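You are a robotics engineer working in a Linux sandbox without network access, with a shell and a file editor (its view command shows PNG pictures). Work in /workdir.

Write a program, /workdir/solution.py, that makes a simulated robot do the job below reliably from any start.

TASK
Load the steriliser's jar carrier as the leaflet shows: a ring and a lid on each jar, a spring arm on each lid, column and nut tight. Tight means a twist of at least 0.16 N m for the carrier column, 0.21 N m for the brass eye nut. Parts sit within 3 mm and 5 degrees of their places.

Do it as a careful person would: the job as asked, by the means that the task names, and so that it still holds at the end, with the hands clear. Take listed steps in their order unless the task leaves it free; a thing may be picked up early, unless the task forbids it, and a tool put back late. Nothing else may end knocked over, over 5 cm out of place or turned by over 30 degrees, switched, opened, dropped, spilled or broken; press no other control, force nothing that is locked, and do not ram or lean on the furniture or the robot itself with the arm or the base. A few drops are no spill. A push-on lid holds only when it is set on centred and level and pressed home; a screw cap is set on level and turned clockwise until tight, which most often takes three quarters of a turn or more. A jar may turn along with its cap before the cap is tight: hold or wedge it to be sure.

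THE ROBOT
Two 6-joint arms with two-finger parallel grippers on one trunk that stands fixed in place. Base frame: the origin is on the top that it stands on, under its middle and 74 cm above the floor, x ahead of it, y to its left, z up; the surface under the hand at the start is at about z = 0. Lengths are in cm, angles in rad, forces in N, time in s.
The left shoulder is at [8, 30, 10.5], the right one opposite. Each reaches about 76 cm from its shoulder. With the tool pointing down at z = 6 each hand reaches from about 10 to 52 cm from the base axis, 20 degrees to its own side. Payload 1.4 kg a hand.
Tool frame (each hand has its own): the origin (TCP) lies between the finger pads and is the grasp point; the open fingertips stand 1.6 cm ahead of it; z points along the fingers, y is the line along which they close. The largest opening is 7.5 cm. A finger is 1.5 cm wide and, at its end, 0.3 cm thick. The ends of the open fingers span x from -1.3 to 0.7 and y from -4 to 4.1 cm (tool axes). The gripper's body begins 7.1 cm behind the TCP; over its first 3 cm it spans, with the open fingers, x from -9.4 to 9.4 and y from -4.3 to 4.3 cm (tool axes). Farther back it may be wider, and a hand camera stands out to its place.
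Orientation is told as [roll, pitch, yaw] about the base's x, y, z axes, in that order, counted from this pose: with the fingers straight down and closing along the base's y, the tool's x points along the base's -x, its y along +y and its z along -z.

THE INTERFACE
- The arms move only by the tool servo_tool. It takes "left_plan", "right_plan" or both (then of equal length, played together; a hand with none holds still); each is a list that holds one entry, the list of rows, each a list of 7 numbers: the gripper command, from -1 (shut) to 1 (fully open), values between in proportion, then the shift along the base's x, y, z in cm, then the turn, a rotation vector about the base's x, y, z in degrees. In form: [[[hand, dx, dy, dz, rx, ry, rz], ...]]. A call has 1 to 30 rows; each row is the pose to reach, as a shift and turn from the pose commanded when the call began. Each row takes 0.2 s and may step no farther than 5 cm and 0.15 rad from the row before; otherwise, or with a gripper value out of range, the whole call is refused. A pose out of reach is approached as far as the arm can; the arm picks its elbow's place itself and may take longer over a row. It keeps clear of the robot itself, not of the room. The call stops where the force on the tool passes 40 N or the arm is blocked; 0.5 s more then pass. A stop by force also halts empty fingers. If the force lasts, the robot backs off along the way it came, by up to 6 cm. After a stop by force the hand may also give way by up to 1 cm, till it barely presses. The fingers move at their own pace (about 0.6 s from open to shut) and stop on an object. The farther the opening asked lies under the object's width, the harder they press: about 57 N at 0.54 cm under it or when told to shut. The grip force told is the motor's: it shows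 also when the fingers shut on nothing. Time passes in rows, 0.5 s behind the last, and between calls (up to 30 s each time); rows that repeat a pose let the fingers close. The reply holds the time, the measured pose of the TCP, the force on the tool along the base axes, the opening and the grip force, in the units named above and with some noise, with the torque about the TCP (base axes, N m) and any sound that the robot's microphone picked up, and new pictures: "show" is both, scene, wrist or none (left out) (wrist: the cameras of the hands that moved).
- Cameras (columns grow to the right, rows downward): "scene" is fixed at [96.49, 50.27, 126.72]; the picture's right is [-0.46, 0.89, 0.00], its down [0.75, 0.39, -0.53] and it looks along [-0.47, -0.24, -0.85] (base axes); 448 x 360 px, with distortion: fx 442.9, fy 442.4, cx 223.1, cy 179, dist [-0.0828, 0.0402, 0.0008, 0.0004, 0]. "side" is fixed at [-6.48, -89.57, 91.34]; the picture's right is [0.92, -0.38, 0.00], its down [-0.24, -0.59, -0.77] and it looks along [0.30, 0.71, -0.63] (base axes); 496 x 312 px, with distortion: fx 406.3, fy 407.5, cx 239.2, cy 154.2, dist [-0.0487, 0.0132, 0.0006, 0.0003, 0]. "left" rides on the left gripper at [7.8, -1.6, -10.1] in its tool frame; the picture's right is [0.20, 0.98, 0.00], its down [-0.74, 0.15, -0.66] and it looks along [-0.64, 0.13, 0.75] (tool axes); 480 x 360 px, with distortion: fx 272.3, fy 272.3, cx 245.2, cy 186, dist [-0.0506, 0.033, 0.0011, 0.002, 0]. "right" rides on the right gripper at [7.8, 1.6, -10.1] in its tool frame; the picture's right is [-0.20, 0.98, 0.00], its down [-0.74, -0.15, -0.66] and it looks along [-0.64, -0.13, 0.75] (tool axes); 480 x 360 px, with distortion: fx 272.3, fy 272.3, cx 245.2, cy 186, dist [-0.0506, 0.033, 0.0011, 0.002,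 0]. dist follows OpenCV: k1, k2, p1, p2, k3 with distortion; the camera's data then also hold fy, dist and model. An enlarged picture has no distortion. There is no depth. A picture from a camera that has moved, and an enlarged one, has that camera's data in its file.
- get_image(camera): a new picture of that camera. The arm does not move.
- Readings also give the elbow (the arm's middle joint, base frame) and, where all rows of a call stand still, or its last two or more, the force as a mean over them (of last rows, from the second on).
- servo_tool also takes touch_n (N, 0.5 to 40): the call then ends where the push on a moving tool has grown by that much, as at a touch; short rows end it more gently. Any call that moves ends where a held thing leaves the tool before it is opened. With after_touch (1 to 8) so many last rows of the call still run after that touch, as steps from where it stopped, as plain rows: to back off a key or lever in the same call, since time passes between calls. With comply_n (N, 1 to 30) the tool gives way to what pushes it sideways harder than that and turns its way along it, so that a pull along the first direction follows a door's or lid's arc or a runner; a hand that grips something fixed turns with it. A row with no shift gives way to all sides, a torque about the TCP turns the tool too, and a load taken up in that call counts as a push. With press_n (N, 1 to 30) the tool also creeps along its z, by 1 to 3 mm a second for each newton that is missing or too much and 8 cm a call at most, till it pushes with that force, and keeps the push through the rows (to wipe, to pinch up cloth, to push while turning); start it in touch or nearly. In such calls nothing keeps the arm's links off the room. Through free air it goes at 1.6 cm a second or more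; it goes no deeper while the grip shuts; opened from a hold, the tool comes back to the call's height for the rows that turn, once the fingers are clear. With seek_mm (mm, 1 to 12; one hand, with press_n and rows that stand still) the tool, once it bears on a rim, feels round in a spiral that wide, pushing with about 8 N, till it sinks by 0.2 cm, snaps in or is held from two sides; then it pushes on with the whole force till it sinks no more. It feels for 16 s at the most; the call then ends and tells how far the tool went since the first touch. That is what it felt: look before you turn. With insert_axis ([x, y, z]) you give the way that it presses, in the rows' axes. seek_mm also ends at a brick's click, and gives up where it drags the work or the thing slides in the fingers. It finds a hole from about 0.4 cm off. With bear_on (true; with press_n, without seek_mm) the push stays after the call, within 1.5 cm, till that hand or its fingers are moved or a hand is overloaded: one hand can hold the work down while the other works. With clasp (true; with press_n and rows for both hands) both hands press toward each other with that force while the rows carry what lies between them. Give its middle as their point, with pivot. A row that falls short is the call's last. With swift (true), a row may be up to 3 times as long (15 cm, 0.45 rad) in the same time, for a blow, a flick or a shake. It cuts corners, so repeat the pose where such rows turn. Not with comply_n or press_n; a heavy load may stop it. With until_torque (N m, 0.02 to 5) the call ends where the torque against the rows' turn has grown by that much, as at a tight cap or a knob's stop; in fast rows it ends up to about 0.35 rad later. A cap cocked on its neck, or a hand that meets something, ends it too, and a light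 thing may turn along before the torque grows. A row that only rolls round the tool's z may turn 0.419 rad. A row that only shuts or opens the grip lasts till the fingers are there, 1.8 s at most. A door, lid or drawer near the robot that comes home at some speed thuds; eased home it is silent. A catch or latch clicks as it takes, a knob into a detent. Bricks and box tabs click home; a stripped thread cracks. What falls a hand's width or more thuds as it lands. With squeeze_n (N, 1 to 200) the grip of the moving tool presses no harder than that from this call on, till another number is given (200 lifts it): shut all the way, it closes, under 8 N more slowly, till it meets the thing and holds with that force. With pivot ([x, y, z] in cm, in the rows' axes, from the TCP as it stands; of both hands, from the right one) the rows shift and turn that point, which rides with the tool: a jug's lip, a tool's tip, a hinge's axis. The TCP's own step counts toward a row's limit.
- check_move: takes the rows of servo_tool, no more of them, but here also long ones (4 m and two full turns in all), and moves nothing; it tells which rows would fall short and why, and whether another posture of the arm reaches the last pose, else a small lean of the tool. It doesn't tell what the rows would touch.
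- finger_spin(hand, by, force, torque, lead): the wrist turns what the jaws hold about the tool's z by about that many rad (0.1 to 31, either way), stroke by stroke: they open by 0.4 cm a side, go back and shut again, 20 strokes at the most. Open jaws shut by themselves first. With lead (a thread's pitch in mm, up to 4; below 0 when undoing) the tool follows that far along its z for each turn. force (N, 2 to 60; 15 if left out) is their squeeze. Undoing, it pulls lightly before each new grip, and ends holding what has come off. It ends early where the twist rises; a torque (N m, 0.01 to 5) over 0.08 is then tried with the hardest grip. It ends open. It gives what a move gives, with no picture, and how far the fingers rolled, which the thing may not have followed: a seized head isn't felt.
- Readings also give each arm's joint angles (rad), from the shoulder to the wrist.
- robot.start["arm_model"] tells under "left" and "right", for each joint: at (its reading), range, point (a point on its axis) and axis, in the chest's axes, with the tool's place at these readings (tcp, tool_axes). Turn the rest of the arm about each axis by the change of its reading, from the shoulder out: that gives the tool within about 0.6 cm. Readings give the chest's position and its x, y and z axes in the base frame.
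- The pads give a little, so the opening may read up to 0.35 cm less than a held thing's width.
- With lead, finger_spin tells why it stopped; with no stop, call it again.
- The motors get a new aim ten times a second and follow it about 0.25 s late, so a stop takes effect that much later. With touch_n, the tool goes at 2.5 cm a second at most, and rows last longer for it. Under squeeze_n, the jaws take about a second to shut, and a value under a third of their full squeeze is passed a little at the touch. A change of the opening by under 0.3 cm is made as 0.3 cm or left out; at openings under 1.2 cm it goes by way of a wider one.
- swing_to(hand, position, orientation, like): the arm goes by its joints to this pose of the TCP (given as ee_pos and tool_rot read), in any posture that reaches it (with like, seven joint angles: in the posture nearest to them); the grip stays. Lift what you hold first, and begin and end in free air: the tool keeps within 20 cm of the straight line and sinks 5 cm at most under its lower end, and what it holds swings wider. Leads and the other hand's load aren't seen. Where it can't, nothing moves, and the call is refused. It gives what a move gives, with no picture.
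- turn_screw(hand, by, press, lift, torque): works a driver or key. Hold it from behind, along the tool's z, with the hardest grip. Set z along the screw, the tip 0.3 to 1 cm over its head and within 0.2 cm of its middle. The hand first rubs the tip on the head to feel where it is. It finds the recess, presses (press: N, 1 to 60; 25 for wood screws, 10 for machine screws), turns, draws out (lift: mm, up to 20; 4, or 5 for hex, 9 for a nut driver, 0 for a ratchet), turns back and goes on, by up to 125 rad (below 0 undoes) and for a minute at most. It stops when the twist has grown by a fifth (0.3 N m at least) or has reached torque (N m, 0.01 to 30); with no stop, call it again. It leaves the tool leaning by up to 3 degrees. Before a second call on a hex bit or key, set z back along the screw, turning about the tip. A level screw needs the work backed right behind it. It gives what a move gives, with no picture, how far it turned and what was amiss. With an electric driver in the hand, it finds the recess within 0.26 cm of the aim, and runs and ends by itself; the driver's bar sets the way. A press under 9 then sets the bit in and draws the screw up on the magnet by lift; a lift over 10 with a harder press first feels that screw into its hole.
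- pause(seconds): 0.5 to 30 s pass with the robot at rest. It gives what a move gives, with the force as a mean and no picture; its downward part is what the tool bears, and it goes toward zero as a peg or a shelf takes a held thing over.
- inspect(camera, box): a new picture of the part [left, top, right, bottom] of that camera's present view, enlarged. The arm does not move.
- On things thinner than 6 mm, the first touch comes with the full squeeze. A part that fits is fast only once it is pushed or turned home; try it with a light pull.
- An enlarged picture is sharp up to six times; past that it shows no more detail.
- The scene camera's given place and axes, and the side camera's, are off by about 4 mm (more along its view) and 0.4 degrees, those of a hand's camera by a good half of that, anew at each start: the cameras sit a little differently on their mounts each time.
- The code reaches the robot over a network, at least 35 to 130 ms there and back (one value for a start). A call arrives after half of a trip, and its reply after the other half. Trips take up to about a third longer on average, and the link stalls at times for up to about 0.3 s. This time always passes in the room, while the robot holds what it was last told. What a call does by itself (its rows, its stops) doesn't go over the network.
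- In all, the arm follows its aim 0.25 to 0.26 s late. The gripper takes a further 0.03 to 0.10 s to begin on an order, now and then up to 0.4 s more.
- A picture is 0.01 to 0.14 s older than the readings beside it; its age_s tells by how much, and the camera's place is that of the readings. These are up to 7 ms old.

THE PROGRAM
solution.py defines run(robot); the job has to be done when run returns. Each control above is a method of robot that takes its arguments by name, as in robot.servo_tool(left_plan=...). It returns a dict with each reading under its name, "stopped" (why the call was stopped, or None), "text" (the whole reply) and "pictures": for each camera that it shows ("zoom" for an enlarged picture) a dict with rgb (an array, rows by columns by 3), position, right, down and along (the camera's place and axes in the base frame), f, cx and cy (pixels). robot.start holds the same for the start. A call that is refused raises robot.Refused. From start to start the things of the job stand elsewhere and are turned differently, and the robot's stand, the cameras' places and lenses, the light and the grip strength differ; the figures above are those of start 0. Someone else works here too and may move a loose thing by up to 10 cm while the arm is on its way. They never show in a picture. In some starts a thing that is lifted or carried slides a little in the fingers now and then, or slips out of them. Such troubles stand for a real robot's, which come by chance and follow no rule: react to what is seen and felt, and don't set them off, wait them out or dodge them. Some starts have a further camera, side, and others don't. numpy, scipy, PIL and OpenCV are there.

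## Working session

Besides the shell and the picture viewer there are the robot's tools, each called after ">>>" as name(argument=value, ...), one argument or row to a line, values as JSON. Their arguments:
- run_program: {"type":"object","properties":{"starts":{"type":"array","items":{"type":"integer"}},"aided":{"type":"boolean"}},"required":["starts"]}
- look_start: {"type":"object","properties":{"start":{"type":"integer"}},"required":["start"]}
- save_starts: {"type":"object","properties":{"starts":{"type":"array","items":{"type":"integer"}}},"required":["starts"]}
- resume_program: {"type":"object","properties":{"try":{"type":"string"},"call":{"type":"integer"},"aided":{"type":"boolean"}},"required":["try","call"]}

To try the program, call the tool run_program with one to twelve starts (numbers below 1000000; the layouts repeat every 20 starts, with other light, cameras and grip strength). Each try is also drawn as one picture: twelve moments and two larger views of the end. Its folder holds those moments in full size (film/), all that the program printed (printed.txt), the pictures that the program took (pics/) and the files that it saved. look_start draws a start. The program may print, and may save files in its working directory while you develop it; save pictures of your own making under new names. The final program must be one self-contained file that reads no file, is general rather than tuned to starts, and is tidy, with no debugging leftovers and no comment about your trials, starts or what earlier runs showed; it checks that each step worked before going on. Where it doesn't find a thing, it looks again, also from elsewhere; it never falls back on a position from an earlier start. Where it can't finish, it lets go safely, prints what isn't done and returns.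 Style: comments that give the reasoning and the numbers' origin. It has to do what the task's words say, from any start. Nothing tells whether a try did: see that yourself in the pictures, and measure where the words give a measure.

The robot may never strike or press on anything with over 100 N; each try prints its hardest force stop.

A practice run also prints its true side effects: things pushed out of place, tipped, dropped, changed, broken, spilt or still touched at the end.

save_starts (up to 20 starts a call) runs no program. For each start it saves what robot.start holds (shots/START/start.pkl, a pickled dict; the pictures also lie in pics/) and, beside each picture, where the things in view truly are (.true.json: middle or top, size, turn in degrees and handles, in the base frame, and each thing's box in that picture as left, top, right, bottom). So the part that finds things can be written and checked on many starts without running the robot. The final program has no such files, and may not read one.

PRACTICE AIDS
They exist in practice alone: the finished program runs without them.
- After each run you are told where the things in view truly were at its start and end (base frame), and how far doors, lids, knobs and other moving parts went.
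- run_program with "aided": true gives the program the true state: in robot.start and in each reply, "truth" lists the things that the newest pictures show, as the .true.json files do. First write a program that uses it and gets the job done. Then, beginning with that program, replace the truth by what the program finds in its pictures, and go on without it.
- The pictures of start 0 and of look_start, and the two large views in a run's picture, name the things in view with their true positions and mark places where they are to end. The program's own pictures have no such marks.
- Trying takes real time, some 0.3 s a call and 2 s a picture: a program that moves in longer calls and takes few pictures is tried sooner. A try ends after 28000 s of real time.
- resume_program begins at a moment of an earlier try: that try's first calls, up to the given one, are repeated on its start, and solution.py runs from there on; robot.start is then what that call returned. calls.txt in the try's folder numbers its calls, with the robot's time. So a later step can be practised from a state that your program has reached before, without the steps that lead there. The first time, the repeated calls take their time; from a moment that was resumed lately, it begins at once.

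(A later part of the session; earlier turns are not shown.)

View /workdir/v/m.png

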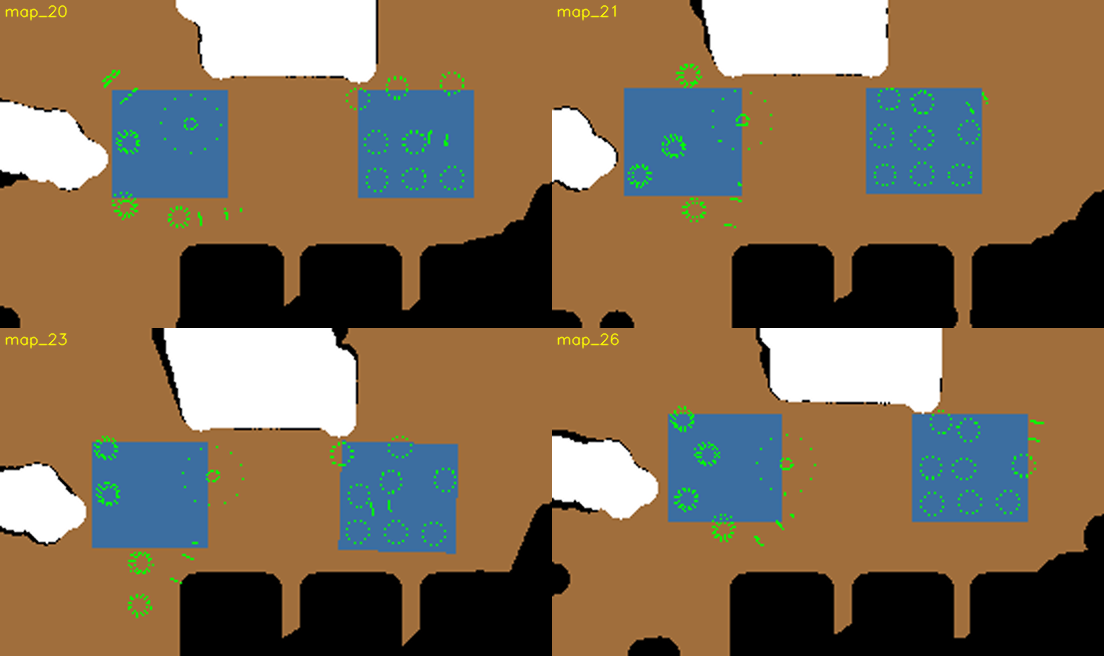

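```bash
cd /workdir; ls; wc -l src/*.py dev/*.py; cat dev/mk.sh; cat src/a_geo.py src/b_arm.py
```

```text
bak
dev
pics
runs
shots
solution.py
src
start0
v
   171 src/a_geo.py
   310 src/b_arm.py
    94 src/c_plate.py
    36 src/d_calibrate.py
   306 src/e_parts.py
   128 src/f_fit.py
   144 src/g_room.py
   126 src/h_job.py
   109 src/i_find.py
   345 src/k_job.py
    17 dev/a10.py
    28 dev/a11.py
    15 dev/a2.py
    29 dev/a3.py
    16 dev/a4.py
    11 dev/a5.py
    15 dev/a6.py
    57 dev/a7.py
     6 dev/a8.py
    18 dev/a9.py
    13 dev/b1.py
     8 dev/b2.py
     4 dev/b3.py
    14 dev/b4.py
     8 dev/b5.py
    24 dev/b6.py
    27 dev/b7.py
    15 dev/cam.py
    35 dev/dims.py
    27 dev/dims2.py
    46 dev/dots.py
    31 dev/e1.py
    21 dev/e10.py
     6 dev/e11.py
    17 dev/e12.py
    11 dev/e13.py
    11 dev/e14.py
    10 dev/e15.py
    12 dev/e16.py
     7 dev/e17.py
    11 dev/e18.py
    12 dev/e19.py
    30 dev/e2.py
     7 dev/e20.py
     7 dev/e21.py
     8 dev/e22.py
     3 dev/e23.py
    27 dev/e3.py
    23 dev/e4.py
    31 dev/e5.py
     3 dev/e6.py
    12 dev/e7.py
    21 dev/e8.py
     9 dev/e9.py
    59 dev/hook.py
     6 dev/jl.py
     6 dev/jlog.py
    30 dev/kin.py
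    17 dev/lay.py
    41 dev/ld.py
    27 dev/m1.py
    29 dev/m2.py
    56 dev/m3.py
    36 dev/m4.py
    14 dev/mont.py
    22 dev/recal.py
    12 dev/st.py
    54 dev/xlib.py
  2941 total
#!/bin/bash
# usage: mk.sh [extra files]  : src/*.py + hook + extras
cd /workdir; cat src/*.py dev/hook.py "$@" > solution.py; python3 -c "import ast;ast.parse(open('solution.py').read())"
import itertools

import cv2
import numpy as np
from scipy.optimize import least_squares
from scipy.spatial import cKDTree
from scipy.spatial.transform import Rotation

X, Y, Z = np.eye(3)
DEG = np.pi / 180
DOWN = np.diag([-1.0, 1.0, -1.0])  # the tool's axes at roll = pitch = yaw = 0


class Failed(Exception):
    """A step could not be done; the text says which."""


class Lost(Failed):
    """A part is not where it was thought to be: it was moved, or it slipped from the fingers."""

    def __init__(self, part):
        super().__init__(f"the {part.name} is not where it was")
        self.part = part


# ---------------------------------------------------------------- geometry

def norm(v):
    return np.linalg.norm(v, axis=-1)


def unit(v):
    return v / np.maximum(norm(v), 1e-12)[..., None]


def cross(a, b):
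    return a[..., [1, 2, 0]] * b[..., [2, 0, 1]] - a[..., [2, 0, 1]] * b[..., [1, 2, 0]]


def flat(v):
    return v * [1, 1, 0]


def heading(angle):
    return np.array([np.cos(angle), np.sin(angle), 0.0])


def bearing(v):
    return np.arctan2(v[1], v[0])


def wrap(angle, period=2 * np.pi):
    return (angle + period / 2) % period - period / 2


def between(a, b):
    return np.arctan2(norm(cross(a, b)), a @ b)


def rot(vector):
    return cv2.Rodrigues(np.asarray(vector, float))[0]


def rotvec(matrix):
    return cv2.Rodrigues(np.ascontiguousarray(matrix[:3, :3]))[0].ravel()


def swing(a, b):
    """The shortest rotation that takes direction a to direction b."""
    return rot(unit(cross(a, b)) * between(a, b))


def frame(position=(0, 0, 0), rotation=np.eye(3)):
    pose = np.eye(4)
    pose[:3, :3], pose[:3, 3] = rotation, position
    return pose


def inverse(pose):
    return frame(-pose[:3, :3].T @ pose[:3, 3], pose[:3, :3].T)


def place(pose, points):
    return np.asarray(points, float) @ pose[:3, :3].T + pose[:3, 3]


def shifted(pose, shift):
    return frame(pose[:3, 3] + shift, pose[:3, :3])


def turned(pose, rotation, pivot):
    return frame(pivot - rotation @ pivot, rotation) @ pose


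def drawn_back(tools, back, up=0.0):
    """Tool poses moved back along their own z, and upward."""
    tools = np.array(tools)
    tools[..., :3, 3] += up * Z - back * tools[..., :3, 2]
    return tools


def along(pose, axis, position):
    """The pose with its z swung onto an axis by the shortest way, at a new position."""
    return frame(position, swing(pose[:3, 2], axis) @ pose[:3, :3])


def spins(count):
    return np.array([frame(rotation=rot(Z * 2 * np.pi * i / count)) for i in range(count)])


def nudged(pose, step):
    """The pose after a small shift and turn (6 numbers) in its own axes."""
    return pose @ frame(step[:3], rot(step[3:6]))


def blend(a, b, share):
    turn = rot(rotvec(b[:3, :3] @ a[:3, :3].T) * share)
    return frame(a[:3, 3] + (b[:3, 3] - a[:3, 3]) * share, turn @ a[:3, :3])


def circle(radius, height, count=48):
    angle = (np.arange(count) + 0.5) * 2 * np.pi / count
    return np.c_[radius * np.cos(angle), radius * np.sin(angle), np.full(count, height)]


class View:
    """A picture, freed of lens distortion, with the pose of its camera."""

    def __init__(self, picture):
        self.focal = np.array([picture["f"], picture.get("fy", picture["f"])])
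        self.centre = np.array([picture["cx"], picture["cy"]])
        self.rgb = np.ascontiguousarray(picture["rgb"])
        if "dist" in picture:
            lens = np.diag([*self.focal, 1.0])
            lens[:2, 2] = self.centre
            maps = cv2.initUndistortRectifyMap(lens, np.asarray(picture["dist"], float), None, lens,
                                               self.rgb.shape[1::-1], cv2.CV_32FC1)
            self.rgb = cv2.remap(self.rgb, *maps, cv2.INTER_CUBIC, borderMode=cv2.BORDER_REPLICATE)
        axes = np.c_[picture["right"], picture["down"], picture["along"]]
        self.pose = frame(picture["position"], Rotation.from_matrix(axes).as_matrix())
        self.size = np.array(self.rgb.shape[1::-1])
        self.free = np.ones(self.rgb.shape[:2], np.uint8)  # 0 where the hand hides the room
        self.slopes = {}

    def pixels(self, points, pose=None):
        local = place(inverse(self.pose if pose is None else pose), points)
        return local[..., :2] / np.maximum(local[..., 2:], 0.1) * self.focal + self.centre

    def rays(self, pixels, pose=None):
        local = (np.asarray(pixels, float) - self.centre) / self.focal
        local = np.concatenate([local, np.ones_like(local[..., :1])], -1)
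        return local @ (self.pose if pose is None else pose)[:3, :3].T

    def at_height(self, pixels, height, pose=None):
        rays, eye = self.rays(pixels, pose), (self.pose if pose is None else pose)[:3, 3]
        return eye + rays * ((height - eye[2]) / np.minimum(rays[..., 2:], -1e-3))

    def sample(self, image, pixels, mode=cv2.INTER_LINEAR):
        grid = np.asarray(pixels, np.float32)
        values = cv2.remap(image, grid.reshape(-1, grid.shape[-2], 2), None, mode)
        return values.reshape(grid.shape[:-1] + image.shape[2:])

    def sees(self, pixels):
        return self.sample(self.free, pixels, cv2.INTER_NEAREST) > 0

    def from_above(self, middle, half, step):
        """The level square round a point as seen from above: colours, what of it shows, points."""
        side = np.arange(-half, half + step / 2, step)
        points = np.stack(np.broadcast_arrays(middle[0] + side[None], middle[1] + side[:, None], middle[2]), -1)
        pixels = self.pixels(points)
        return self.sample(self.rgb, pixels), self.sees(pixels), points


# ---------------------------------------------------------------- the arms

OPENING = 7.5
JOINTS = [0, 1, 3, 4, 5, 6]  # the third of the seven readings belongs to no joint
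WRIST = np.array([-4.4, 0, -16.7])  # where the last two axes cross, in the tool's axes, by the arm's model
# How far (rad) a joint stays behind its aim through friction, measured by stepping each one.
FRICTION = np.array([11, 16, 17, 20, 21, 15]) / 1000
SCATTER = 0.0025  # by this much it changes from one move to the next
STIFFNESS = np.array([80, 80, 80, 10, 10, 10]) * 100  # N cm per rad, from the joints' lag against a push
# What the readings don't know of: the joints' zeros, how far the middle four sag for each cm of
# the hand's lever, a tilt of the foot, a shift of the wrist and one of the foot. The usual values
# and their spread come from calibrating on many pictures of the plate.
USUAL_ERRORS = np.r_[0, 0.01, [0] * 4, 0, 5e-5, 7e-4, 8e-4, 0, -0.01, [0] * 6]
ERROR_SPREAD = np.r_[0.02, 0.015, 0.02, [0.04] * 3, 5e-5, 1.5e-4, 3e-4, 3e-4, 0.012, 0.012, [0.08] * 3, 0.7, 0.7, 0.25]
# Corners of one finger in the tool's axes, y counted from its inner face, measured in pictures
# that one hand took of the other: a straight edge on the camera's side, a wide fin on the other.
FINGER = np.array([[0.7, -0.05, 1.6], [0.7, 0.4, 1.6], [-0.8, -0.05, 1.6], [-0.8, 0.4, 1.6], [0.7, 2.5, -5.2],
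                   [0.7, 2.5, -7.5], [0.7, 0.0, -7.5], [-9.5, -0.05, -5.7], [-9.5, 2.5, -7.5]])


class Arm:
    """One arm: its kinematics, corrected by calibration, and moves that allow for joint friction."""

    def __init__(self, robot, side):
        self.robot, self.side = robot, side
        model, chest = robot.start["arm_model"][side], np.array(robot.start["chest position"])
        self.zero = np.array(model["at"])[JOINTS]
        self.limits = np.array(model["range"])[JOINTS].T
        self.points = np.array(model["point"])[JOINTS] + chest
        self.axes = unit(np.array(model["axis"])[JOINTS])
        self.tool = frame(model["tcp"] + chest, Rotation.from_matrix(np.transpose(model["tool_axes"])).as_matrix())
        self.foot = flat(self.points[0])
        self.errors = USUAL_ERRORS
        self.mount = np.eye(4)  # where the camera truly sits, seen from where it is said to sit
        self.grip = 1.0
        self.held, self.hold = None, None  # the part in the fingers, and its pose in the tool's axes
        self.q = self.zero
        self.read(robot.start)
        self.slack, self.way = FRICTION.copy(), np.zeros(6)  # each joint's friction, and how it last turned
        self.spread = np.tile(np.diag([0.0, 0.003 ** 2]), (6, 1, 1))
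        self.forget_aim()
        self.lens = self.mounted(View(robot.start["pictures"][side]))
        self.eye = self.lens.on_tool

    # -- kinematics

    def chain(self, q):
        """The tool's pose as the motors read it, with a point and the direction of each joint's axis."""
        rotation, origin, points, axes = np.eye(3), np.zeros(3), np.empty((6, 3)), np.empty((6, 3))
        for i in range(6):
            points[i], axes[i] = rotation @ self.points[i] + origin, rotation @ self.axes[i]
            rotation = rotation @ rot(self.axes[i] * (q[i] - self.zero[i]))
            origin = points[i] - rotation @ self.points[i]
        return frame(origin, rotation) @ self.tool, points, axes

    def true_chain(self, q, errors=None):
        errors = self.errors if errors is None else errors
        pose, points, axes = self.chain(q + errors[:6])
        sweeps = cross(axes, pose[:3, 3] - points)
        sag = np.r_[0, errors[6:10], 0] * cross(axes, points - place(pose, -10 * Z))[:, 2]
        tilt = np.r_[errors[10:12], 0]
        wrist = np.c_[axes[4], cross(axes[5], axes[4]), axes[5]]
        shift = sag @ sweeps + cross(tilt, pose[:3, 3] - self.foot) + wrist @ errors[12:15] + errors[15:]
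        return frame(pose[:3, 3] + shift, rot(sag @ axes + tilt) @ pose[:3, :3]), points, axes

    @property
    def pose(self):
        return self.true_chain(self.q)[0]

    @property
    def tip(self):
        return self.pose[:3, 3]

    def solve(self, goal, seed=None, chain=None, margin=0.035):
        """Joint angles for a pose, kept a friction band off the joints' ends; None if out of reach."""
        chain, q = chain or self.true_chain, self.q if seed is None else seed
        last = np.inf
        for step in range(40):
            pose, points, axes = chain(q)
            miss = np.r_[goal[:3, 3] - pose[:3, 3], 20 * rotvec(goal[:3, :3] @ pose[:3, :3].T)]
            if norm(miss) < 0.003 and (step or np.all(np.abs(q - self.limits.mean(0))
                                                      < np.ptp(self.limits, axis=0) / 2 - margin)):
                return q
            if step > 5 and norm(miss) > 0.98 * last:
                break
            last = norm(miss)
            jacobian = np.r_[cross(axes, pose[:3, 3] - points).T, 20 * axes.T]
            change = np.linalg.solve(jacobian.T @ jacobian + 0.05 * np.eye(6), jacobian.T @ miss)
            q = np.clip(q + change / max(1, np.abs(change).max() / 0.6),
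                        self.limits[0] + margin, self.limits[1] - margin)
        return None

    def postures(self, tools):
        """Joint angles for many poses at once, with the elbow up; in closed form, so good to a degree or two."""
        square = np.array([0, 0, 1, 1, 1, 0]) * np.pi / 2  # here every joint's axis lies along one of the base's
        pose, points, axes = self.chain(square)
        in_plane = lambda point: point[0] - self.foot[0] + 1j * point[2]
        shoulder, elbow, forearm, crossing = map(in_plane, (*points[1:4], place(pose, WRIST)))
        upper, lower = elbow - shoulder, forearm - elbow
        wrists = tools[:, :3, :3] @ WRIST + tools[:, :3, 3] - self.foot
        direction = bearing(wrists.T)
        turn = Rotation.from_rotvec(np.outer(-direction, Z)).as_matrix() @ tools[:, :3, :3] @ pose[:3, :3].T
        pitch = np.arctan2(turn[:, 0, 2], turn[:, 2, 2])
        span = norm(wrists[:, :2]) + 1j * wrists[:, 2] + (forearm - crossing) * np.exp(-1j * pitch) - shoulder
        cosine = (np.abs(span) ** 2 - abs(upper) ** 2 - abs(lower) ** 2) / (2 * abs(upper) * abs(lower))
        bend = np.angle(lower / upper) + np.arccos(np.clip(cosine, -1, 1))
        lift = np.angle((upper + lower * np.exp(-1j * bend)) / span)
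        turns = np.c_[direction, lift, bend, pitch - lift - bend,
                      -np.arcsin(np.clip(turn[:, 1, 2], -1, 1)), np.arctan2(turn[:, 1, 0], turn[:, 1, 1])]
        return square - self.errors[:6] + turns * np.sum(axes * [Z, Y, Y, Y, X, Z], 1).round()

    def leeway(self, tools):
        """For each pose, how far (rad) the joints stay from their ends; the elbow is to stay bent by 0.25."""
        q = self.postures(tools)
        return np.minimum(q - self.limits[0] - [0, 0, 0.25, 0, 0, 0], self.limits[1] - q).min(1)

    def posture(self, goal):
        return self.solve(goal, np.clip(self.postures(goal[None])[0], *self.limits))

    def leaning(self, position, lean=0.0, roll=0.0):
        """The tool at a position, leaning away from the shoulder and rolled about its own axis."""
        outward = rot(Z * bearing(position - self.foot))
        return frame(position, outward @ rot(-Y * lean) @ rot(Z * roll) @ DOWN)

    # -- readings

    def read(self, reply):
        reading = lambda name: np.array(reply[f"{self.side}_{name}"])
        self.told = frame(reading("ee_pos"), Rotation.from_euler("xyz", reading("tool_rot")).as_matrix() @ DOWN)
        angles = reading("joint angles")[JOINTS]
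        exact = self.solve(self.told, angles, self.chain, -0.1)  # the pose is told more finely than the angles
        self.q = angles if exact is None else exact
        self.width, self.force = float(reading("width")), reading("wrist_force")
        self.torque = reading("ft_torque")
        self.reply = reply
        return reply

    def forget_aim(self):
        """After a call that steers by itself, the aim is only known to lie near the joints."""
        self.aim = self.q.copy()
        self.spread[:, 0, :], self.spread[:, :, 0] = 0, 0
        self.spread[:, 0, 0] = FRICTION ** 2

    def learn_friction(self, before, last_aim, way):
        """Kalman update of the middle and the half width of each joint's friction band."""
        drift = 0.001 + 0.01 * min(np.abs(self.q - before).max(), 0.4)
        for j in range(6):
            miss = last_aim[j] - self.slack[j] * way[j] - self.q[j]
            # A miss beyond the friction's own scatter comes from a load, which shifts the whole band.
            self.spread[j] += np.diag([drift ** 2 + max(miss ** 2 - (2 * SCATTER) ** 2, 0), (0.4 * drift) ** 2])
            moved = (self.q[j] - before[j]) * way[j] > 0.002
            if abs(way[j]) == 1 and (moved or miss * way[j] > 0):
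                row = np.array([1.0, way[j]])
                gain = self.spread[j] @ row / (row @ self.spread[j] @ row + SCATTER ** 2)
                self.aim[j] -= gain[0] * miss
                self.slack[j] = np.clip(self.slack[j] + gain[1] * miss, 0.5 * FRICTION[j], 1.6 * FRICTION[j])
                self.spread[j] -= np.outer(gain, row @ self.spread[j])
        self.aim = np.clip(self.aim, self.q - self.slack, self.q + self.slack)

    # -- moves

    def send(self, aims, **options):
        """Command these joint aims, one a row, with rows put between where a step would be too long."""
        poses, last = [], self.aim
        for aim in aims:
            aim = np.clip(aim, self.limits[0] + 0.004, self.limits[1] - 0.004)
            a, b = self.chain(last)[0], self.chain(aim)[0]
            count = int(max(norm(b[:3, 3] - a[:3, 3]) / 4.5, norm(rotvec(b @ inverse(a))) / 0.135)) + 1
            poses += [last + (aim - last) * (i + 1) / count for i in range(count)]
            last = aim
        for batch in np.array_split(np.array(poses), (len(poses) + 29) // 30):
            start = self.chain(self.aim)[0]
            rows = [[self.grip, *(pose[:3, 3] - start[:3, 3]), *rotvec(pose @ inverse(start)) / DEG]
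                    for pose in (self.chain(aim)[0] for aim in batch)]
            self.read(self.robot.servo_tool(**{self.side + "_plan": [np.array(rows).tolist()]}, **options))
            self.aim = batch[-1].copy()
            if self.reply["stopped"]:
                self.forget_aim()
            if self.held and ("left the tool" in str(self.reply["stopped"]) or self.width < 0.7 * self.held.width):
                raise Lost(self.let_go())
            if self.reply["stopped"]:
                return False
        return True

    def bias(self, q, push=0.0):
        """How far the aims must lead the joints to bear the held part and to push it down (N) as well."""
        pose, points, axes = self.chain(q)
        middle = place(pose @ self.hold, Z * self.held.height / 2) if self.held else pose[:3, 3]
        return cross(axes, middle - points)[:, 2] * ((self.held.weight if self.held else 0) - push) / STIFFNESS

    def follow(self, path, free=True, push=(0, 0), **options):
        """Move through these joint angles, each aim leading its joint by the friction band.

        The last row puts the aim back in the middle of the band, where the joint stays at rest.
        With free=False the tool may be held up by something, so the end says nothing about friction.
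        push is the downward force at the start and the end of the way."""
        before, last, way, aims = self.q, self.q, np.zeros(6), []
        for q, force in zip(path, np.linspace(*push, len(path) + 1)[1:]):
            way = np.clip(way + (q - last) / 0.0007, -1, 1)
            bias = self.bias(q, force)
            aims.append(q + bias + self.slack * way)
            last = q
        self.way = np.where(way == 0, self.way, way)
        if not self.send(aims + [aims[-1]] * 2 + [last + bias], **options):
            return False
        if np.abs(self.q - last).max() > 0.12:  # the robot ended the call early
            self.forget_aim()
            return False
        if free:
            self.aim -= bias
            self.learn_friction(before, aims[-1] - bias, way)
            self.aim += bias
        return True

    def straight(self, goals, step=1.5, start=None, seed=None):
        """Joint angles along straight lines through the poses; None if a part is out of reach."""
        path, last = [self.q if seed is None else seed], self.pose if start is None else start
        for goal in goals:
            length = max(norm(goal[:3, 3] - last[:3, 3]), 20 * norm(rotvec(goal @ inverse(last))))
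            count = int(length / step) + 1
            for i in range(count):
                q = self.solve(blend(last, goal, (i + 1) / count), path[-1], margin=0.012)
                if q is None:
                    return None
                path.append(q)
            last = goal
        return path[1:]

    def line(self, *goals, step=1.5, **options):
        path = self.straight(goals, step)
        if path is None:
            raise Failed(f"the {self.side} arm cannot reach along its way")
        return self.follow(path, **options)

    def miss(self, goal, point, twist):
        """The error of a point that rides with the tool, and what each joint does to it.

        Height counts half, a radian of tilt as 4 cm and one about the vertical as `twist` cm."""
        weights = np.array([1, 1, 0.5, 4, 4, twist])
        pose, points, axes = self.true_chain(self.q)
        return (weights * np.r_[place(goal, point) - place(pose, point), rotvec(goal @ inverse(pose))],
                weights[:, None] * np.r_[cross(axes, place(pose, point) - points).T, axes.T])

    def edge_to(self, goal, point=np.zeros(3), twist=1.0, **options):
        """One small move toward a pose. Each joint that moves adds its scatter, twice that if it
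        turns back, so only those move that help."""
        miss, jacobian = self.miss(goal, point, twist)
        choices = []
        for used in itertools.product((0, 1), repeat=6):
            part = jacobian * used
            change = np.linalg.solve(part.T @ part + 0.3 * np.eye(6), part.T @ miss)
            scatter = SCATTER * np.where(change * self.way < 0, 2, 1)
            beyond = np.any(np.abs(self.q + change - self.limits.mean(0)) > np.ptp(self.limits, axis=0) / 2 - 0.01)
            choices.append((np.sum((part @ change - miss) ** 2) + np.sum((part * scatter) ** 2) + beyond, change))
        change = min(choices[1:], key=lambda choice: choice[0])[1]
        steps = int(np.abs(change).max() / 0.02) + 1
        return self.follow([self.q + change * (i + 1) / steps for i in range(steps)], **options)

    def settle(self, goal, point=np.zeros(3), twist=1.0, within=0.1, tries=4, **options):
        for _ in range(tries):
            if norm(self.miss(goal, point, twist)[0]) > within:
                self.edge_to(goal, point, twist, **options)

    def let_go(self):
        """Count the held part as standing where the hand now has it."""
        part, self.held = self.held, None
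        part.pose = self.pose @ self.hold
        return part

    def open_to(self, width, rows=1, **options):
        self.grip = float(np.clip(2 * width / OPENING - 1, -1, 1))
        self.send([self.aim] * rows, **options)

    # -- the hand's camera

    def camera(self, tool):
        return tool @ self.eye @ self.mount

    def look(self, points=None):
        """The hand camera's view, at its calibrated pose; enlarged round the points, if any are given."""
        if points is None:
            picture = self.robot.get_image(camera=self.side)["pictures"][self.side]
        else:
            pixels = self.lens.pixels(points, self.camera(self.pose))
            low, high = pixels.min(0), pixels.max(0)
            size = self.lens.size * np.clip(np.max((high - low) / self.lens.size), 1 / 6, 1)
            corner = np.clip((low + high - size) / 2, 0, self.lens.size - size)
            box = [int(round(v)) for v in (*corner, *(corner + size))]
            picture = self.robot.inspect(camera=self.side, box=box)["pictures"]["zoom"]
        return self.mounted(View(picture))

    def mounted(self, view):
        """Put a view just taken at its calibrated pose, and mark what the hand hides in it."""
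        view.q, view.on_tool = self.q, inverse(self.told) @ view.pose
        view.pose = self.pose @ view.on_tool @ self.mount
        body = np.array(list(itertools.product((0.7, -3), (-7, 7), (-6.5, -8.5))))
        fingers = [(FINGER + [0, self.width / 2, 0]) * [1, side, 1] for side in (1, -1)]
        for corners in (body, *fingers):
            outline = cv2.convexHull(view.pixels(place(self.pose, corners)).round().astype(np.int32))
            cv2.fillConvexPoly(view.free, outline, 0)
        return view

    def sharpness(self, tool, points):
        """The pixels per cm with which the open hand's camera would show level ground at these points."""
        camera = self.camera(tool)
        sight = camera[:3, 3] - points
        shown = self.lens.sees(self.lens.pixels(points, camera)) & (sight @ camera[:3, 2] < 0)
        return shown * self.lens.focal[0] / norm(sight) * np.sqrt(np.maximum(unit(sight)[:, 2], 0))
```

```bash
cd /workdir; cat src/c_plate.py src/d_calibrate.py src/e_parts.py
```

```text
# ---------------------------------------------------------------- the carrier's plate

PLATE_TOP = 0.8
# The plate's holes, measured in pictures from above: a square grid, 2 to 9 cm from the middle.
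PITCH = 1.2


def find_holes(view, middle, half):
    """Pixels of dark round spots, 0.5 cm wide and lighter all round, at the plate's height."""
    step, reach = 0.06, 7
    colours, shown, points = view.from_above([*middle[:2], PLATE_TOP], half, step)
    level = np.log(colours.astype(np.float32).mean(2) + 8)
    smooth = cv2.GaussianBlur(level, (0, 0), 2)
    depth = cv2.morphologyEx(smooth, cv2.MORPH_BLACKHAT, cv2.getStructuringElement(cv2.MORPH_ELLIPSE, (13, 13)))
    shown = cv2.erode(shown.astype(np.uint8), np.ones((2 * reach + 1,) * 2), borderValue=0) > 0
    down, across = np.mgrid[-reach:reach + 1, -reach:reach + 1]
    disc = np.hypot(down, across) <= reach + 0.5
    rim = disc & (np.hypot(down, across) > reach - 0.9)
    found = []
    for y, x in zip(*np.nonzero((depth == cv2.dilate(depth, np.ones((11, 11)))) & (depth > 0.1) & shown)):
        patch = level[y - reach:y + reach + 1, x - reach:x + reach + 1]
        low, around, high = np.percentile(patch[rim], [5, 50, 95])
        dip = around - smooth[y, x]
        if dip > 0.1 and low > around - 0.35 * dip and high < around + 0.5 * dip:
            weight = np.clip((around - patch) / dip - 0.3, 0, 0.5) * disc
            found.append(points[y, x] + step * np.array([(weight * across).sum(), (weight * down).sum(), 0])
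                         / weight.sum())
    return view.pixels(np.reshape(found, (-1, 3)))


def grow_grid(spots):
    """The largest set of the points that forms a square grid of the holes' pitch, with grid indices."""
    tree = cKDTree(spots)
    pairs = tree.query_pairs(1.25 * PITCH, output_type="ndarray")
    links = spots[pairs[:, 1]] - spots[pairs[:, 0]]
    good = norm(links) > 0.75 * PITCH
    if good.sum() < 8:
        return None
    angle = np.angle(np.exp(4j * np.arctan2(links[good, 1], links[good, 0])).sum()) / 4
    basis = PITCH * rot(Z * angle)[:2, :2]
    best = None
    for seed in np.argsort(-np.bincount(pairs[good].ravel(), minlength=len(spots)))[:12:3]:
        cells = (spots - spots[seed]) @ np.linalg.inv(basis).T
        for radius in (1.6, 2.5, 4, 6, 9, 13, 16):
            used = (norm(cells - cells.round()) < 0.22) & (norm(cells) < radius)
            if used.sum() < 4 or np.linalg.matrix_rank(cells[used].round()) < 2:
                break
            if used.sum() < 14:
                warp = np.linalg.lstsq(np.c_[spots[used], np.ones(used.sum())], cells[used].round(), rcond=None)[0]
                cells = np.c_[spots, np.ones(len(spots))] @ warp
            else:
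                warp = cv2.findHomography(spots[used], cells[used].round())[0]
                if warp is None:
                    break
                cells = cv2.perspectiveTransform(spots[None], warp)[0]
        else:
            if best is None or used.sum() > len(best[0]):
                best = np.nonzero(used)[0], cells[used].round()
    return best


def fit_camera(view, points, pixels, guess, sureness):
    """The camera's pose among known points, held to a guess by its sureness (cm, rad)."""
    scale = np.repeat(sureness, 3)
    noise = 0.15 * np.sqrt(view.focal[0] / 272)
    misfit = lambda step: np.r_[(view.pixels(points, nudged(guess, step)) - pixels).ravel() / noise, step / scale]
    fit = least_squares(misfit, np.zeros(6), loss="soft_l1", f_scale=1.5, x_scale=[1, 1, 1, 0.05, 0.05, 0.05])
    return nudged(guess, fit.x), np.median(np.abs(fit.fun[:-6]))


def find_plate(view, middle, half):
    """The plate's pose in a view that shows most of it, good for any error of the camera's pose."""
    pixels = find_holes(view, middle, half)
    grid = grow_grid(view.at_height(pixels, PLATE_TOP)[:, :2]) if len(pixels) > 30 else None
    if grid is None or len(grid[0]) < 30:
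        return None
    pixels, cells = pixels[grid[0]], grid[1]
    # Only one place of the middle leaves every hole inside the pattern.
    middles = np.array(list(itertools.product(range(-6, 7), repeat=2))) + cells.mean(0).round()
    radii = norm(cells[None] - middles[:, None]) * PITCH
    inside = (radii > 2.0) & (radii < 9.0)
    second, first = np.argsort(inside.sum(1))[-2:]
    if inside[first].mean() < 0.95 or inside[first].sum() - inside[second].sum() < 2:
        return None
    pixels, points = pixels[inside[first]], (cells - middles[first])[inside[first]] * PITCH
    seen = view.at_height(pixels, PLATE_TOP)[:, :2]
    a, b = (points - points.mean(0)) @ [1, 1j], (seen - seen.mean(0)) @ [1, 1j]
    rotation = rot(Z * np.angle(np.vdot(a, b)))
    plate = frame(np.r_[seen.mean(0), 0] - rotation @ np.r_[points.mean(0), 0], rotation)
    points = np.c_[points, np.full(len(points), PLATE_TOP)]
    camera, misfit = fit_camera(view, points, pixels, inverse(plate) @ view.pose, (5, 0.3))
    return view.pose @ inverse(camera) if misfit < 1.5 else None


def calibrate(arm, views, plate=None):
    """Fit the arm's errors and its camera's mount to views of the plate; gives its pose and the misfit (cm).

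    Each view carries the camera's pose among the plate's holes, which owes nothing to the readings.
    A given plate pose is kept, which puts both arms into one frame."""
    # The camera's mount is off by 2 mm and a quarter of a degree, says the data sheet.
    expected = np.r_[ERROR_SPREAD, [0.15] * 3, [0.004] * 3, [5, 5, 0.3] if plate is None else [1e-3, 1e-3, 1e-5]]
    if plate is None:
        plate = frame(flat(views[0].plate[:3, 3]), rot(Z * bearing(views[0].plate[:3, 0])))
    measured = [inverse(same_way(view.plate, plate)) @ view.pose for view in views]

    def unpack(scaled):
        values = scaled * expected
        return (USUAL_ERRORS + values[:-9], nudged(np.eye(4), values[-9:-3]),
                nudged(plate, [*values[-3:-1], 0, 0, 0, values[-1]]))

    def misfit(scaled):
        errors, mount, where = unpack(scaled)
        rows = []
        for view, camera in zip(views, measured):
            tool = arm.true_chain(view.q, errors)[0]
            seen = where @ camera @ inverse(view.on_tool @ mount)
            rows += [(tool[:3, 3] - seen[:3, 3]) / 0.05, rotvec(tool @ inverse(seen)) / (0.12 * DEG)]
        return np.r_[np.ravel(rows), scaled]

    fit = least_squares(misfit, np.zeros(len(expected)), max_nfev=15)
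    arm.errors, arm.mount, where = unpack(fit.x)
    return where, 0.05 * np.sqrt(np.mean(fit.fun[:-len(expected)] ** 2))


def same_way(pose, like):
    """The pose of a thing with four equal sides, counted from the side that is nearest to another pose's."""
    quarters = round(wrap(bearing(like[:3, 0]) - bearing(pose[:3, 0])) / (np.pi / 2))
    return pose @ frame(rotation=rot(Z * quarters * np.pi / 2))


# ---------------------------------------------------------------- the parts

def edges(points, tangents, first, second, crease):
    """Samples of a shape's edges: point, tangent, the normals of the two faces, and whether it
    shows anywhere (a crease) or only on the outline."""
    columns = np.broadcast_arrays(*(np.asarray(a, float) for a in (points, tangents, first, second)))
    table = np.concatenate(columns, -1).reshape(-1, 12)
    return np.c_[table, np.full(len(table), crease)]


def rim(radius, height, first, second, crease=False, count=48):
    """A round edge between two faces, whose normals are given as (outward, upward)."""
    out = circle(1, 0, count)
    return edges(out * radius + Z * height, cross(Z, out),
                 out * first[0] + Z * first[1], out * second[0] + Z * second[1], crease)


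def wall(radius, low, high, rows, sides=48, crease=False):
    """The upright edges of a prism; with many sides, the outline of a cylinder."""
    out = circle(1, 0, sides)
    heights = np.linspace(low, high, 2 * rows + 1)[1::2, None, None]
    half = rot(Z * np.pi / sides)
    return edges(out * radius + Z * heights, Z, out @ half, out @ half.T, crease)


def bar(start, end, first, second, count, crease=False):
    start, end = np.array(start, float), np.array(end, float)
    return edges(np.linspace(start, end, 2 * count + 1)[1::2], unit(end - start), first, second, crease)


def moved(table, pose):
    vectors = table[:, :12].reshape(-1, 4, 3) @ pose[:3, :3].T
    vectors[:, 0] += pose[:3, 3]
    return np.c_[vectors.reshape(-1, 12), table[:, 12]]


def repeated(table, times):
    return np.concatenate([moved(table, frame(rotation=rot(Z * 2 * np.pi * i / times))) for i in range(times)])


OUT, IN, UP, UNDER = (1, 0), (-1, 0), (0, 1), (0, -1)


class Part:
    """A thing on the table. Its pose has the origin in the middle of its foot and z along its axis.

    The sizes were measured in enlarged pictures."""
    name, radius, height = "", 0.0, 0.0
    weight = 0.0  # N, from how far the wrist sags under it
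    tint = (0, 0, 0)  # the mix of log red, green and blue that is higher inside the outline than round it
    outline = details = np.empty((0, 13))
    count, level = 1, 0.0  # how many there are, and how high over the table their colour shows best
    sure = 0.22  # its edges agree at least this well with a picture of it, and half as well with bare ground
    # How it is taken: across this width with this force, the fingertips reaching down to
    # `tips` above its foot, and the pads' middle, `inset` behind the tips, on its axis.
    width = squeeze = tips = inset = 0.0
    spare = 2.2  # how much wider the fingers open
    offsets = (0.0,)  # how far the TCP lies beside its axis, along the line of closing
    waist = None  # where it is taken if it lies on its side
    totter = 0.0  # from this tilt it rights itself when it is stood up: well under its tipping angle
    base = 0.0  # the radius of what it then stands on
    thread = tight = 0.0  # how far over its seat its thread takes hold, and the twist (N m) that is asked for
    twist = 0.7  # how much a radian about its axis counts, in cm

    def __init__(self, pose):
        self.pose = pose

    @property
    def solids(self):
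        """Cylinders (radius, from, to) that contain it."""
        return [(self.radius, 0, self.height)]

    @property
    def middle(self):
        return place(self.pose, Z * self.height / 2)

    @property
    def bulk(self):
        """The middle of its main body."""
        return place(self.pose, Z * np.mean(self.solids[0][1:]))

    @property
    def axis(self):
        return self.pose[:3, 2]

    @property
    def hull(self):
        return np.concatenate([circle(radius, height, 12) for radius, *ends in self.solids for height in ends])

    def distance(self, points):
        local, gaps = place(inverse(self.pose), points), []
        for radius, low, high in self.solids:
            beyond = np.stack([norm(local[..., :2]) - radius, np.abs(local[..., 2] - (low + high) / 2) - (high - low) / 2], -1)
            gaps.append(norm(np.maximum(beyond, 0)) + np.minimum(beyond.max(-1), 0))
        return np.min(gaps, 0)

    @staticmethod
    def coloured(red, yellow, light):
        """Whether pixels have its colour, given as log(R / G), log(G / B) and log brightness, against the plate's grey.

        The limits lie halfway to the colours of the table (0.3, 0.35) and of the mats (-0.22, -0.15)."""
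        raise NotImplementedError

    @classmethod
    def covers(cls, x, y):
        """Its shape from above."""
        return np.hypot(x, y) < cls.radius - 0.2

    @classmethod
    def attitudes(cls):
        """How it may stand: level, or with one side on the edge of a mat; or it lies."""
        tilts = [(0, 1), (14, 6)] + [(90, 12)] * (cls.waist is not None)
        return [rot(heading(2 * np.pi * i / count) * tilt * DEG) for tilt, count in tilts for i in range(count)]

    @property
    def lies(self):
        return self.axis[2] < 0.7

    def grips(self):
        """The ways to take it: what speaks against each, and the tool's pose in the part's axes.

        The tool leans about the line along which the fingers close, so that they still meet it squarely."""
        tool = lambda height, azimuth, lean: frame(Z * height, rot(Z * azimuth) @ rot(-Y * lean * DEG) @ DOWN)
        if not self.lies:
            # A fingertip is 1.4 cm wide, so its corner dips by 0.7 cm times the sine of the lean.
            return [(lean / 25 + (lean / 40) ** 2,
                     tool(self.tips + self.inset * np.cos(lean * DEG) + 0.7 * np.sin(lean * DEG), azimuth * DEG, lean)
                     @ frame([0, offset, self.inset - 1.6]))
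                    for lean in range(0, 51, 10) for azimuth in range(0, 360, 15) for offset in self.offsets]
        if self.waist is None:
            return []
        down = bearing(-Z @ self.pose[:3, :3])
        return [(abs(roll) / 30, tool(self.waist, down + roll * DEG + np.pi * (sign < 0), sign * lean) @ frame(-0.7 * Z))
                for lean in (40, 45, 50, 55, 60, 75, 90, 105, 120) for sign in (1, -1) for roll in (0, 12, -12, 24, -24)]


class Plate(Part):
    name, radius, height = "carrier base", 10.0, 2.0
    cups = np.array([[4.55, 4.55, PLATE_TOP], [-4.55, 4.55, PLATE_TOP], [-4.55, -4.55, PLATE_TOP], [4.55, -4.55, PLATE_TOP]])
    details = np.r_[rim(10, PLATE_TOP, OUT, UP, True, 96),
                    repeated(moved(np.r_[rim(3.0, 2, OUT, UP), rim(2.8, 2, IN, UP)], frame(flat(cups[0]))), 4)]


class Jar(Part):
    name, radius, height, weight, tint = "jar", 2.7, 7.0, 1.2, (1, -1, 0)
    width, squeeze, tips, inset, waist = 5.4, 25, 3.3, 1.4, 4.6
    shoulder, neck = 6.0, 2.0
    solids = [(radius, 0, shoulder), (neck, shoulder, height)]
    outline = np.r_[rim(2.33, 0.5, OUT, UNDER), wall(2.33, 0.5, 4.8, 10), rim(2.33, 4.8, OUT, UP)]  # the filling
    details = np.r_[rim(2.7, 0.15, OUT, UNDER), wall(2.7, 0, shoulder, 14), rim(2.7, shoulder, OUT, UP),
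                    rim(neck, 7.0, OUT, UP), wall(neck, shoulder, 7.0, 3)]
    count, level = 4, 3.3

    @staticmethod
    def coloured(red, yellow, light):
        return red - yellow > 0.35


class Ring(Part):
    name, radius, height, tint = "ring", 2.8, 0.3, (1.0, 0, -0.7)
    width, squeeze, tips, inset, spare, sure = 0.7, 12, -0.15, 0.5, 1.3, 0.45
    hole = 2.1
    offsets = (2.42, -2.42)  # it is taken by its wall, so that it stays round and level
    outline = np.r_[rim(2.8, 0, OUT, UNDER), rim(2.8, 0.3, OUT, UP), rim(2.1, 0, IN, UNDER), rim(2.1, 0.3, IN, UP)]
    count, level = 4, 1.8

    @staticmethod
    def coloured(red, yellow, light):
        return (red > 0.44) & (yellow > 0.3) & (yellow - red < 0.2)

    @classmethod
    def covers(cls, x, y):
        return np.abs(np.hypot(x, y) - 2.45) < 0.35


class Rails(Part):
    """The two bars on which a ring lies ready. The fingertips may brush them, so they count a little lower."""
    radius, height = 3.6, 0.55


class Lid(Part):
    name, radius, height, weight, tint = "lid", 2.7, 1.3, 0.3, (-1.5, 3, -1.5)
    width, squeeze, tips, inset = 5.4, 15, 0.2, 0.45
    outline = np.r_[rim(2.7, 0, OUT, UNDER), rim(2.7, 1.04, OUT, UP)]
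    details = np.r_[rim(2.13, 0.8, OUT, UP, True), rim(2.3, 0, OUT, UNDER), rim(1.31, 1.22, OUT, UP, True, 24)]
    count, level = 4, 1.5

    @staticmethod
    def coloured(red, yellow, light):
        return (yellow - red > 0.16) & (red < 0.08)


class Spring(Part):
    name, radius, height, weight, tint = "spring", 7.45, 1.4, 0.5, (0, -0.4, -0.6)
    width, squeeze, tips, inset, twist = 2.8, 30, 0.45, 0.5, 6.0
    solids = [(radius, 0, 0.28), (1.4, 0, height)]
    outline = repeated(np.r_[bar((1.9, 0.56, 0.28), (5.4, 0.56, 0.28), Y, Z, 8),
                             bar((1.9, -0.56, 0.28), (5.4, -0.56, 0.28), -Y, Z, 8),
                             bar((1.9, 0.56, 0), (5.4, 0.56, 0), Y, -Z, 8),
                             bar((1.9, -0.56, 0), (5.4, -0.56, 0), -Y, -Z, 8),
                             moved(np.r_[rim(1.07, 0.28, OUT, UP, count=18), rim(1.07, 0, OUT, UNDER, count=18)],
                                   frame(6.4 * X))], 4)
    details = np.r_[rim(1.4, 1.4, OUT, UP, True, 32), rim(0.44, 1.4, IN, UP, True, 16)]
    level = 1.3

    @staticmethod
    def coloured(red, yellow, light):
        return (np.hypot(red - 0.04, yellow) < 0.14) & (light < -0.4)

    @classmethod
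    def covers(cls, x, y):
        return (np.minimum(np.abs(x), np.abs(y)) < 0.7) & (np.hypot(x, y) < cls.radius)

    @classmethod
    def attitudes(cls):
        return [rot(Z * angle * DEG) for angle in range(0, 90, 9)]


class Column(Part):
    name, radius, height, weight = "column", 1.45, 10.6, 2.0
    width, squeeze, tips, inset, waist = 2.85, 35, 4.0, 1.4, 5.2
    thread, tight = 0.3, 0.16
    body = 6.6
    solids = [(radius, 0, body), (0.3, body, height)]
    details = np.r_[wall(1.443, 0, body, 14, 6, True),
                    repeated(bar((1.25, -0.72, 0), (1.25, 0.72, 0), X, -Z, 5, True), 6),
                    repeated(bar((1.25, -0.72, body), (1.25, 0.72, body), X, Z, 5, True), 6),
                    wall(0.3, body + 0.8, 10.5, 10), rim(0.3, 10.6, OUT, UP, count=12)]
    level = 1.9

    @staticmethod
    def coloured(red, yellow, light):
        return (np.hypot(red - 0.02, yellow - 0.02) < 0.12) & (light > -0.7)

    @classmethod
    def covers(cls, x, y):
        return (np.abs(x) < cls.body / 2) & (np.abs(y) < 1.25)

    @classmethod
    def attitudes(cls):
        return [rot(Z * angle * DEG) @ rot(Y * np.pi / 2) @ rot(Z * spin * DEG)
                for angle in range(0, 360, 15) for spin in (0, 30)] + [np.eye(3), rot(Z * 30 * DEG)]


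class Stud(Part):
    """The top of the column's stud, which still shows when the carrier is loaded."""
    name, radius, height, sure = "column's stud", 0.3, 1.4, 0.1
    details = np.r_[wall(radius, 0, height, 10), rim(radius, height, OUT, UP, count=16)]


class Nut(Part):
    name, radius, height, weight, tint = "eye nut", 1.45, 4.4, 0.8, (0, 1, -1)
    width, squeeze, tips, inset, waist, totter = 2.8, 30, 0.35, 0.8, 1.25, 12 * DEG
    base, thread, tight = 0.98, 0.3, 0.21
    eye = 3.18
    outline = np.r_[rim(0.98, 0, OUT, UNDER, count=24), rim(1.4, 0.47, OUT, UNDER, count=32), wall(1.4, 0.47, 1.68, 5),
                    rim(1.4, 1.68, OUT, (0.6, 0.8), count=32),
                    moved(np.concatenate([rim(1.02 + 0.2 * np.cos(a), 0.2 * np.sin(a), heading(a - np.pi / 16),
                                              heading(a + np.pi / 16), count=32) for a in np.arange(16) * np.pi / 8]),
                          frame(eye * Z, rot(X * np.pi / 2)))]
    level = 1.8

    @staticmethod
    def coloured(red, yellow, light):
        return (yellow > 0.55) & (yellow - red > 0.2)

    @classmethod
    def attitudes(cls):
        return ([rot(Z * angle * DEG) @ rot(Y * np.pi / 2) @ rot(Z * spin * DEG)
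                 for angle in range(0, 360, 20) for spin in (0, 45, 90, 135)]
                + [rot(Z * angle * DEG) for angle in range(0, 180, 30)])


class Seat:
    """A part's place on the plate: where its foot belongs, and how much higher it rests if it misses."""

    def __init__(self, plate, kind, spot, rim_height, under=None):
        self.plate, self.kind, self.spot, self.rim, self.under = plate, kind, np.array(spot), rim_height, under
        self.part = None

    @property
    def pose(self):
        """Level, with x toward a cup, and centred on the neck or stud that it goes on."""
        pose = self.plate.pose @ frame(self.spot, rot(Z * np.pi / 4))
        middle = pose[:3, 3] if self.under is None else place(self.under.pose, 0.8 * self.under.height * Z)
        return along(pose, Z, flat(middle) + Z * pose[2, 3])

    def poses(self, grip):
        """The poses in which a part that is held with this grip may be put on."""
        if self.kind is Ring:
            return np.array([self.hooked(grip, direction * DEG) for direction in range(0, 360, 15)])
        return self.pose @ spins(4 if self.kind is Spring else 24)

    def hooked(self, grip, direction, gap=0.3, above=0.2):
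        """A ring's pose with its free side dipped round the jar's neck, `gap` off it.

        The inner finger does not fit between ring and neck and has to stay `above` the mouth.
        At 15 degrees the free side then hangs just over the shoulder."""
        pinch = unit(flat(place(grip, 1.1 * Z)))
        ring = frame(rotation=rot(Z * direction) @ rot(-Y * 15 * DEG) @ rot(-Z * bearing(pinch)))
        free_side = flat(place(ring, -Ring.hole * pinch + Z * Ring.height / 2))
        lowest = place(ring @ grip, list(itertools.product((-0.7, 0.7), (-0.7, 0.7), [1.6])))[:, 2].min()
        return shifted(ring, self.pose[:3, 3] - heading(direction) * (Jar.neck + gap) - free_side
                       + Z * (self.rim + above - lowest))
```

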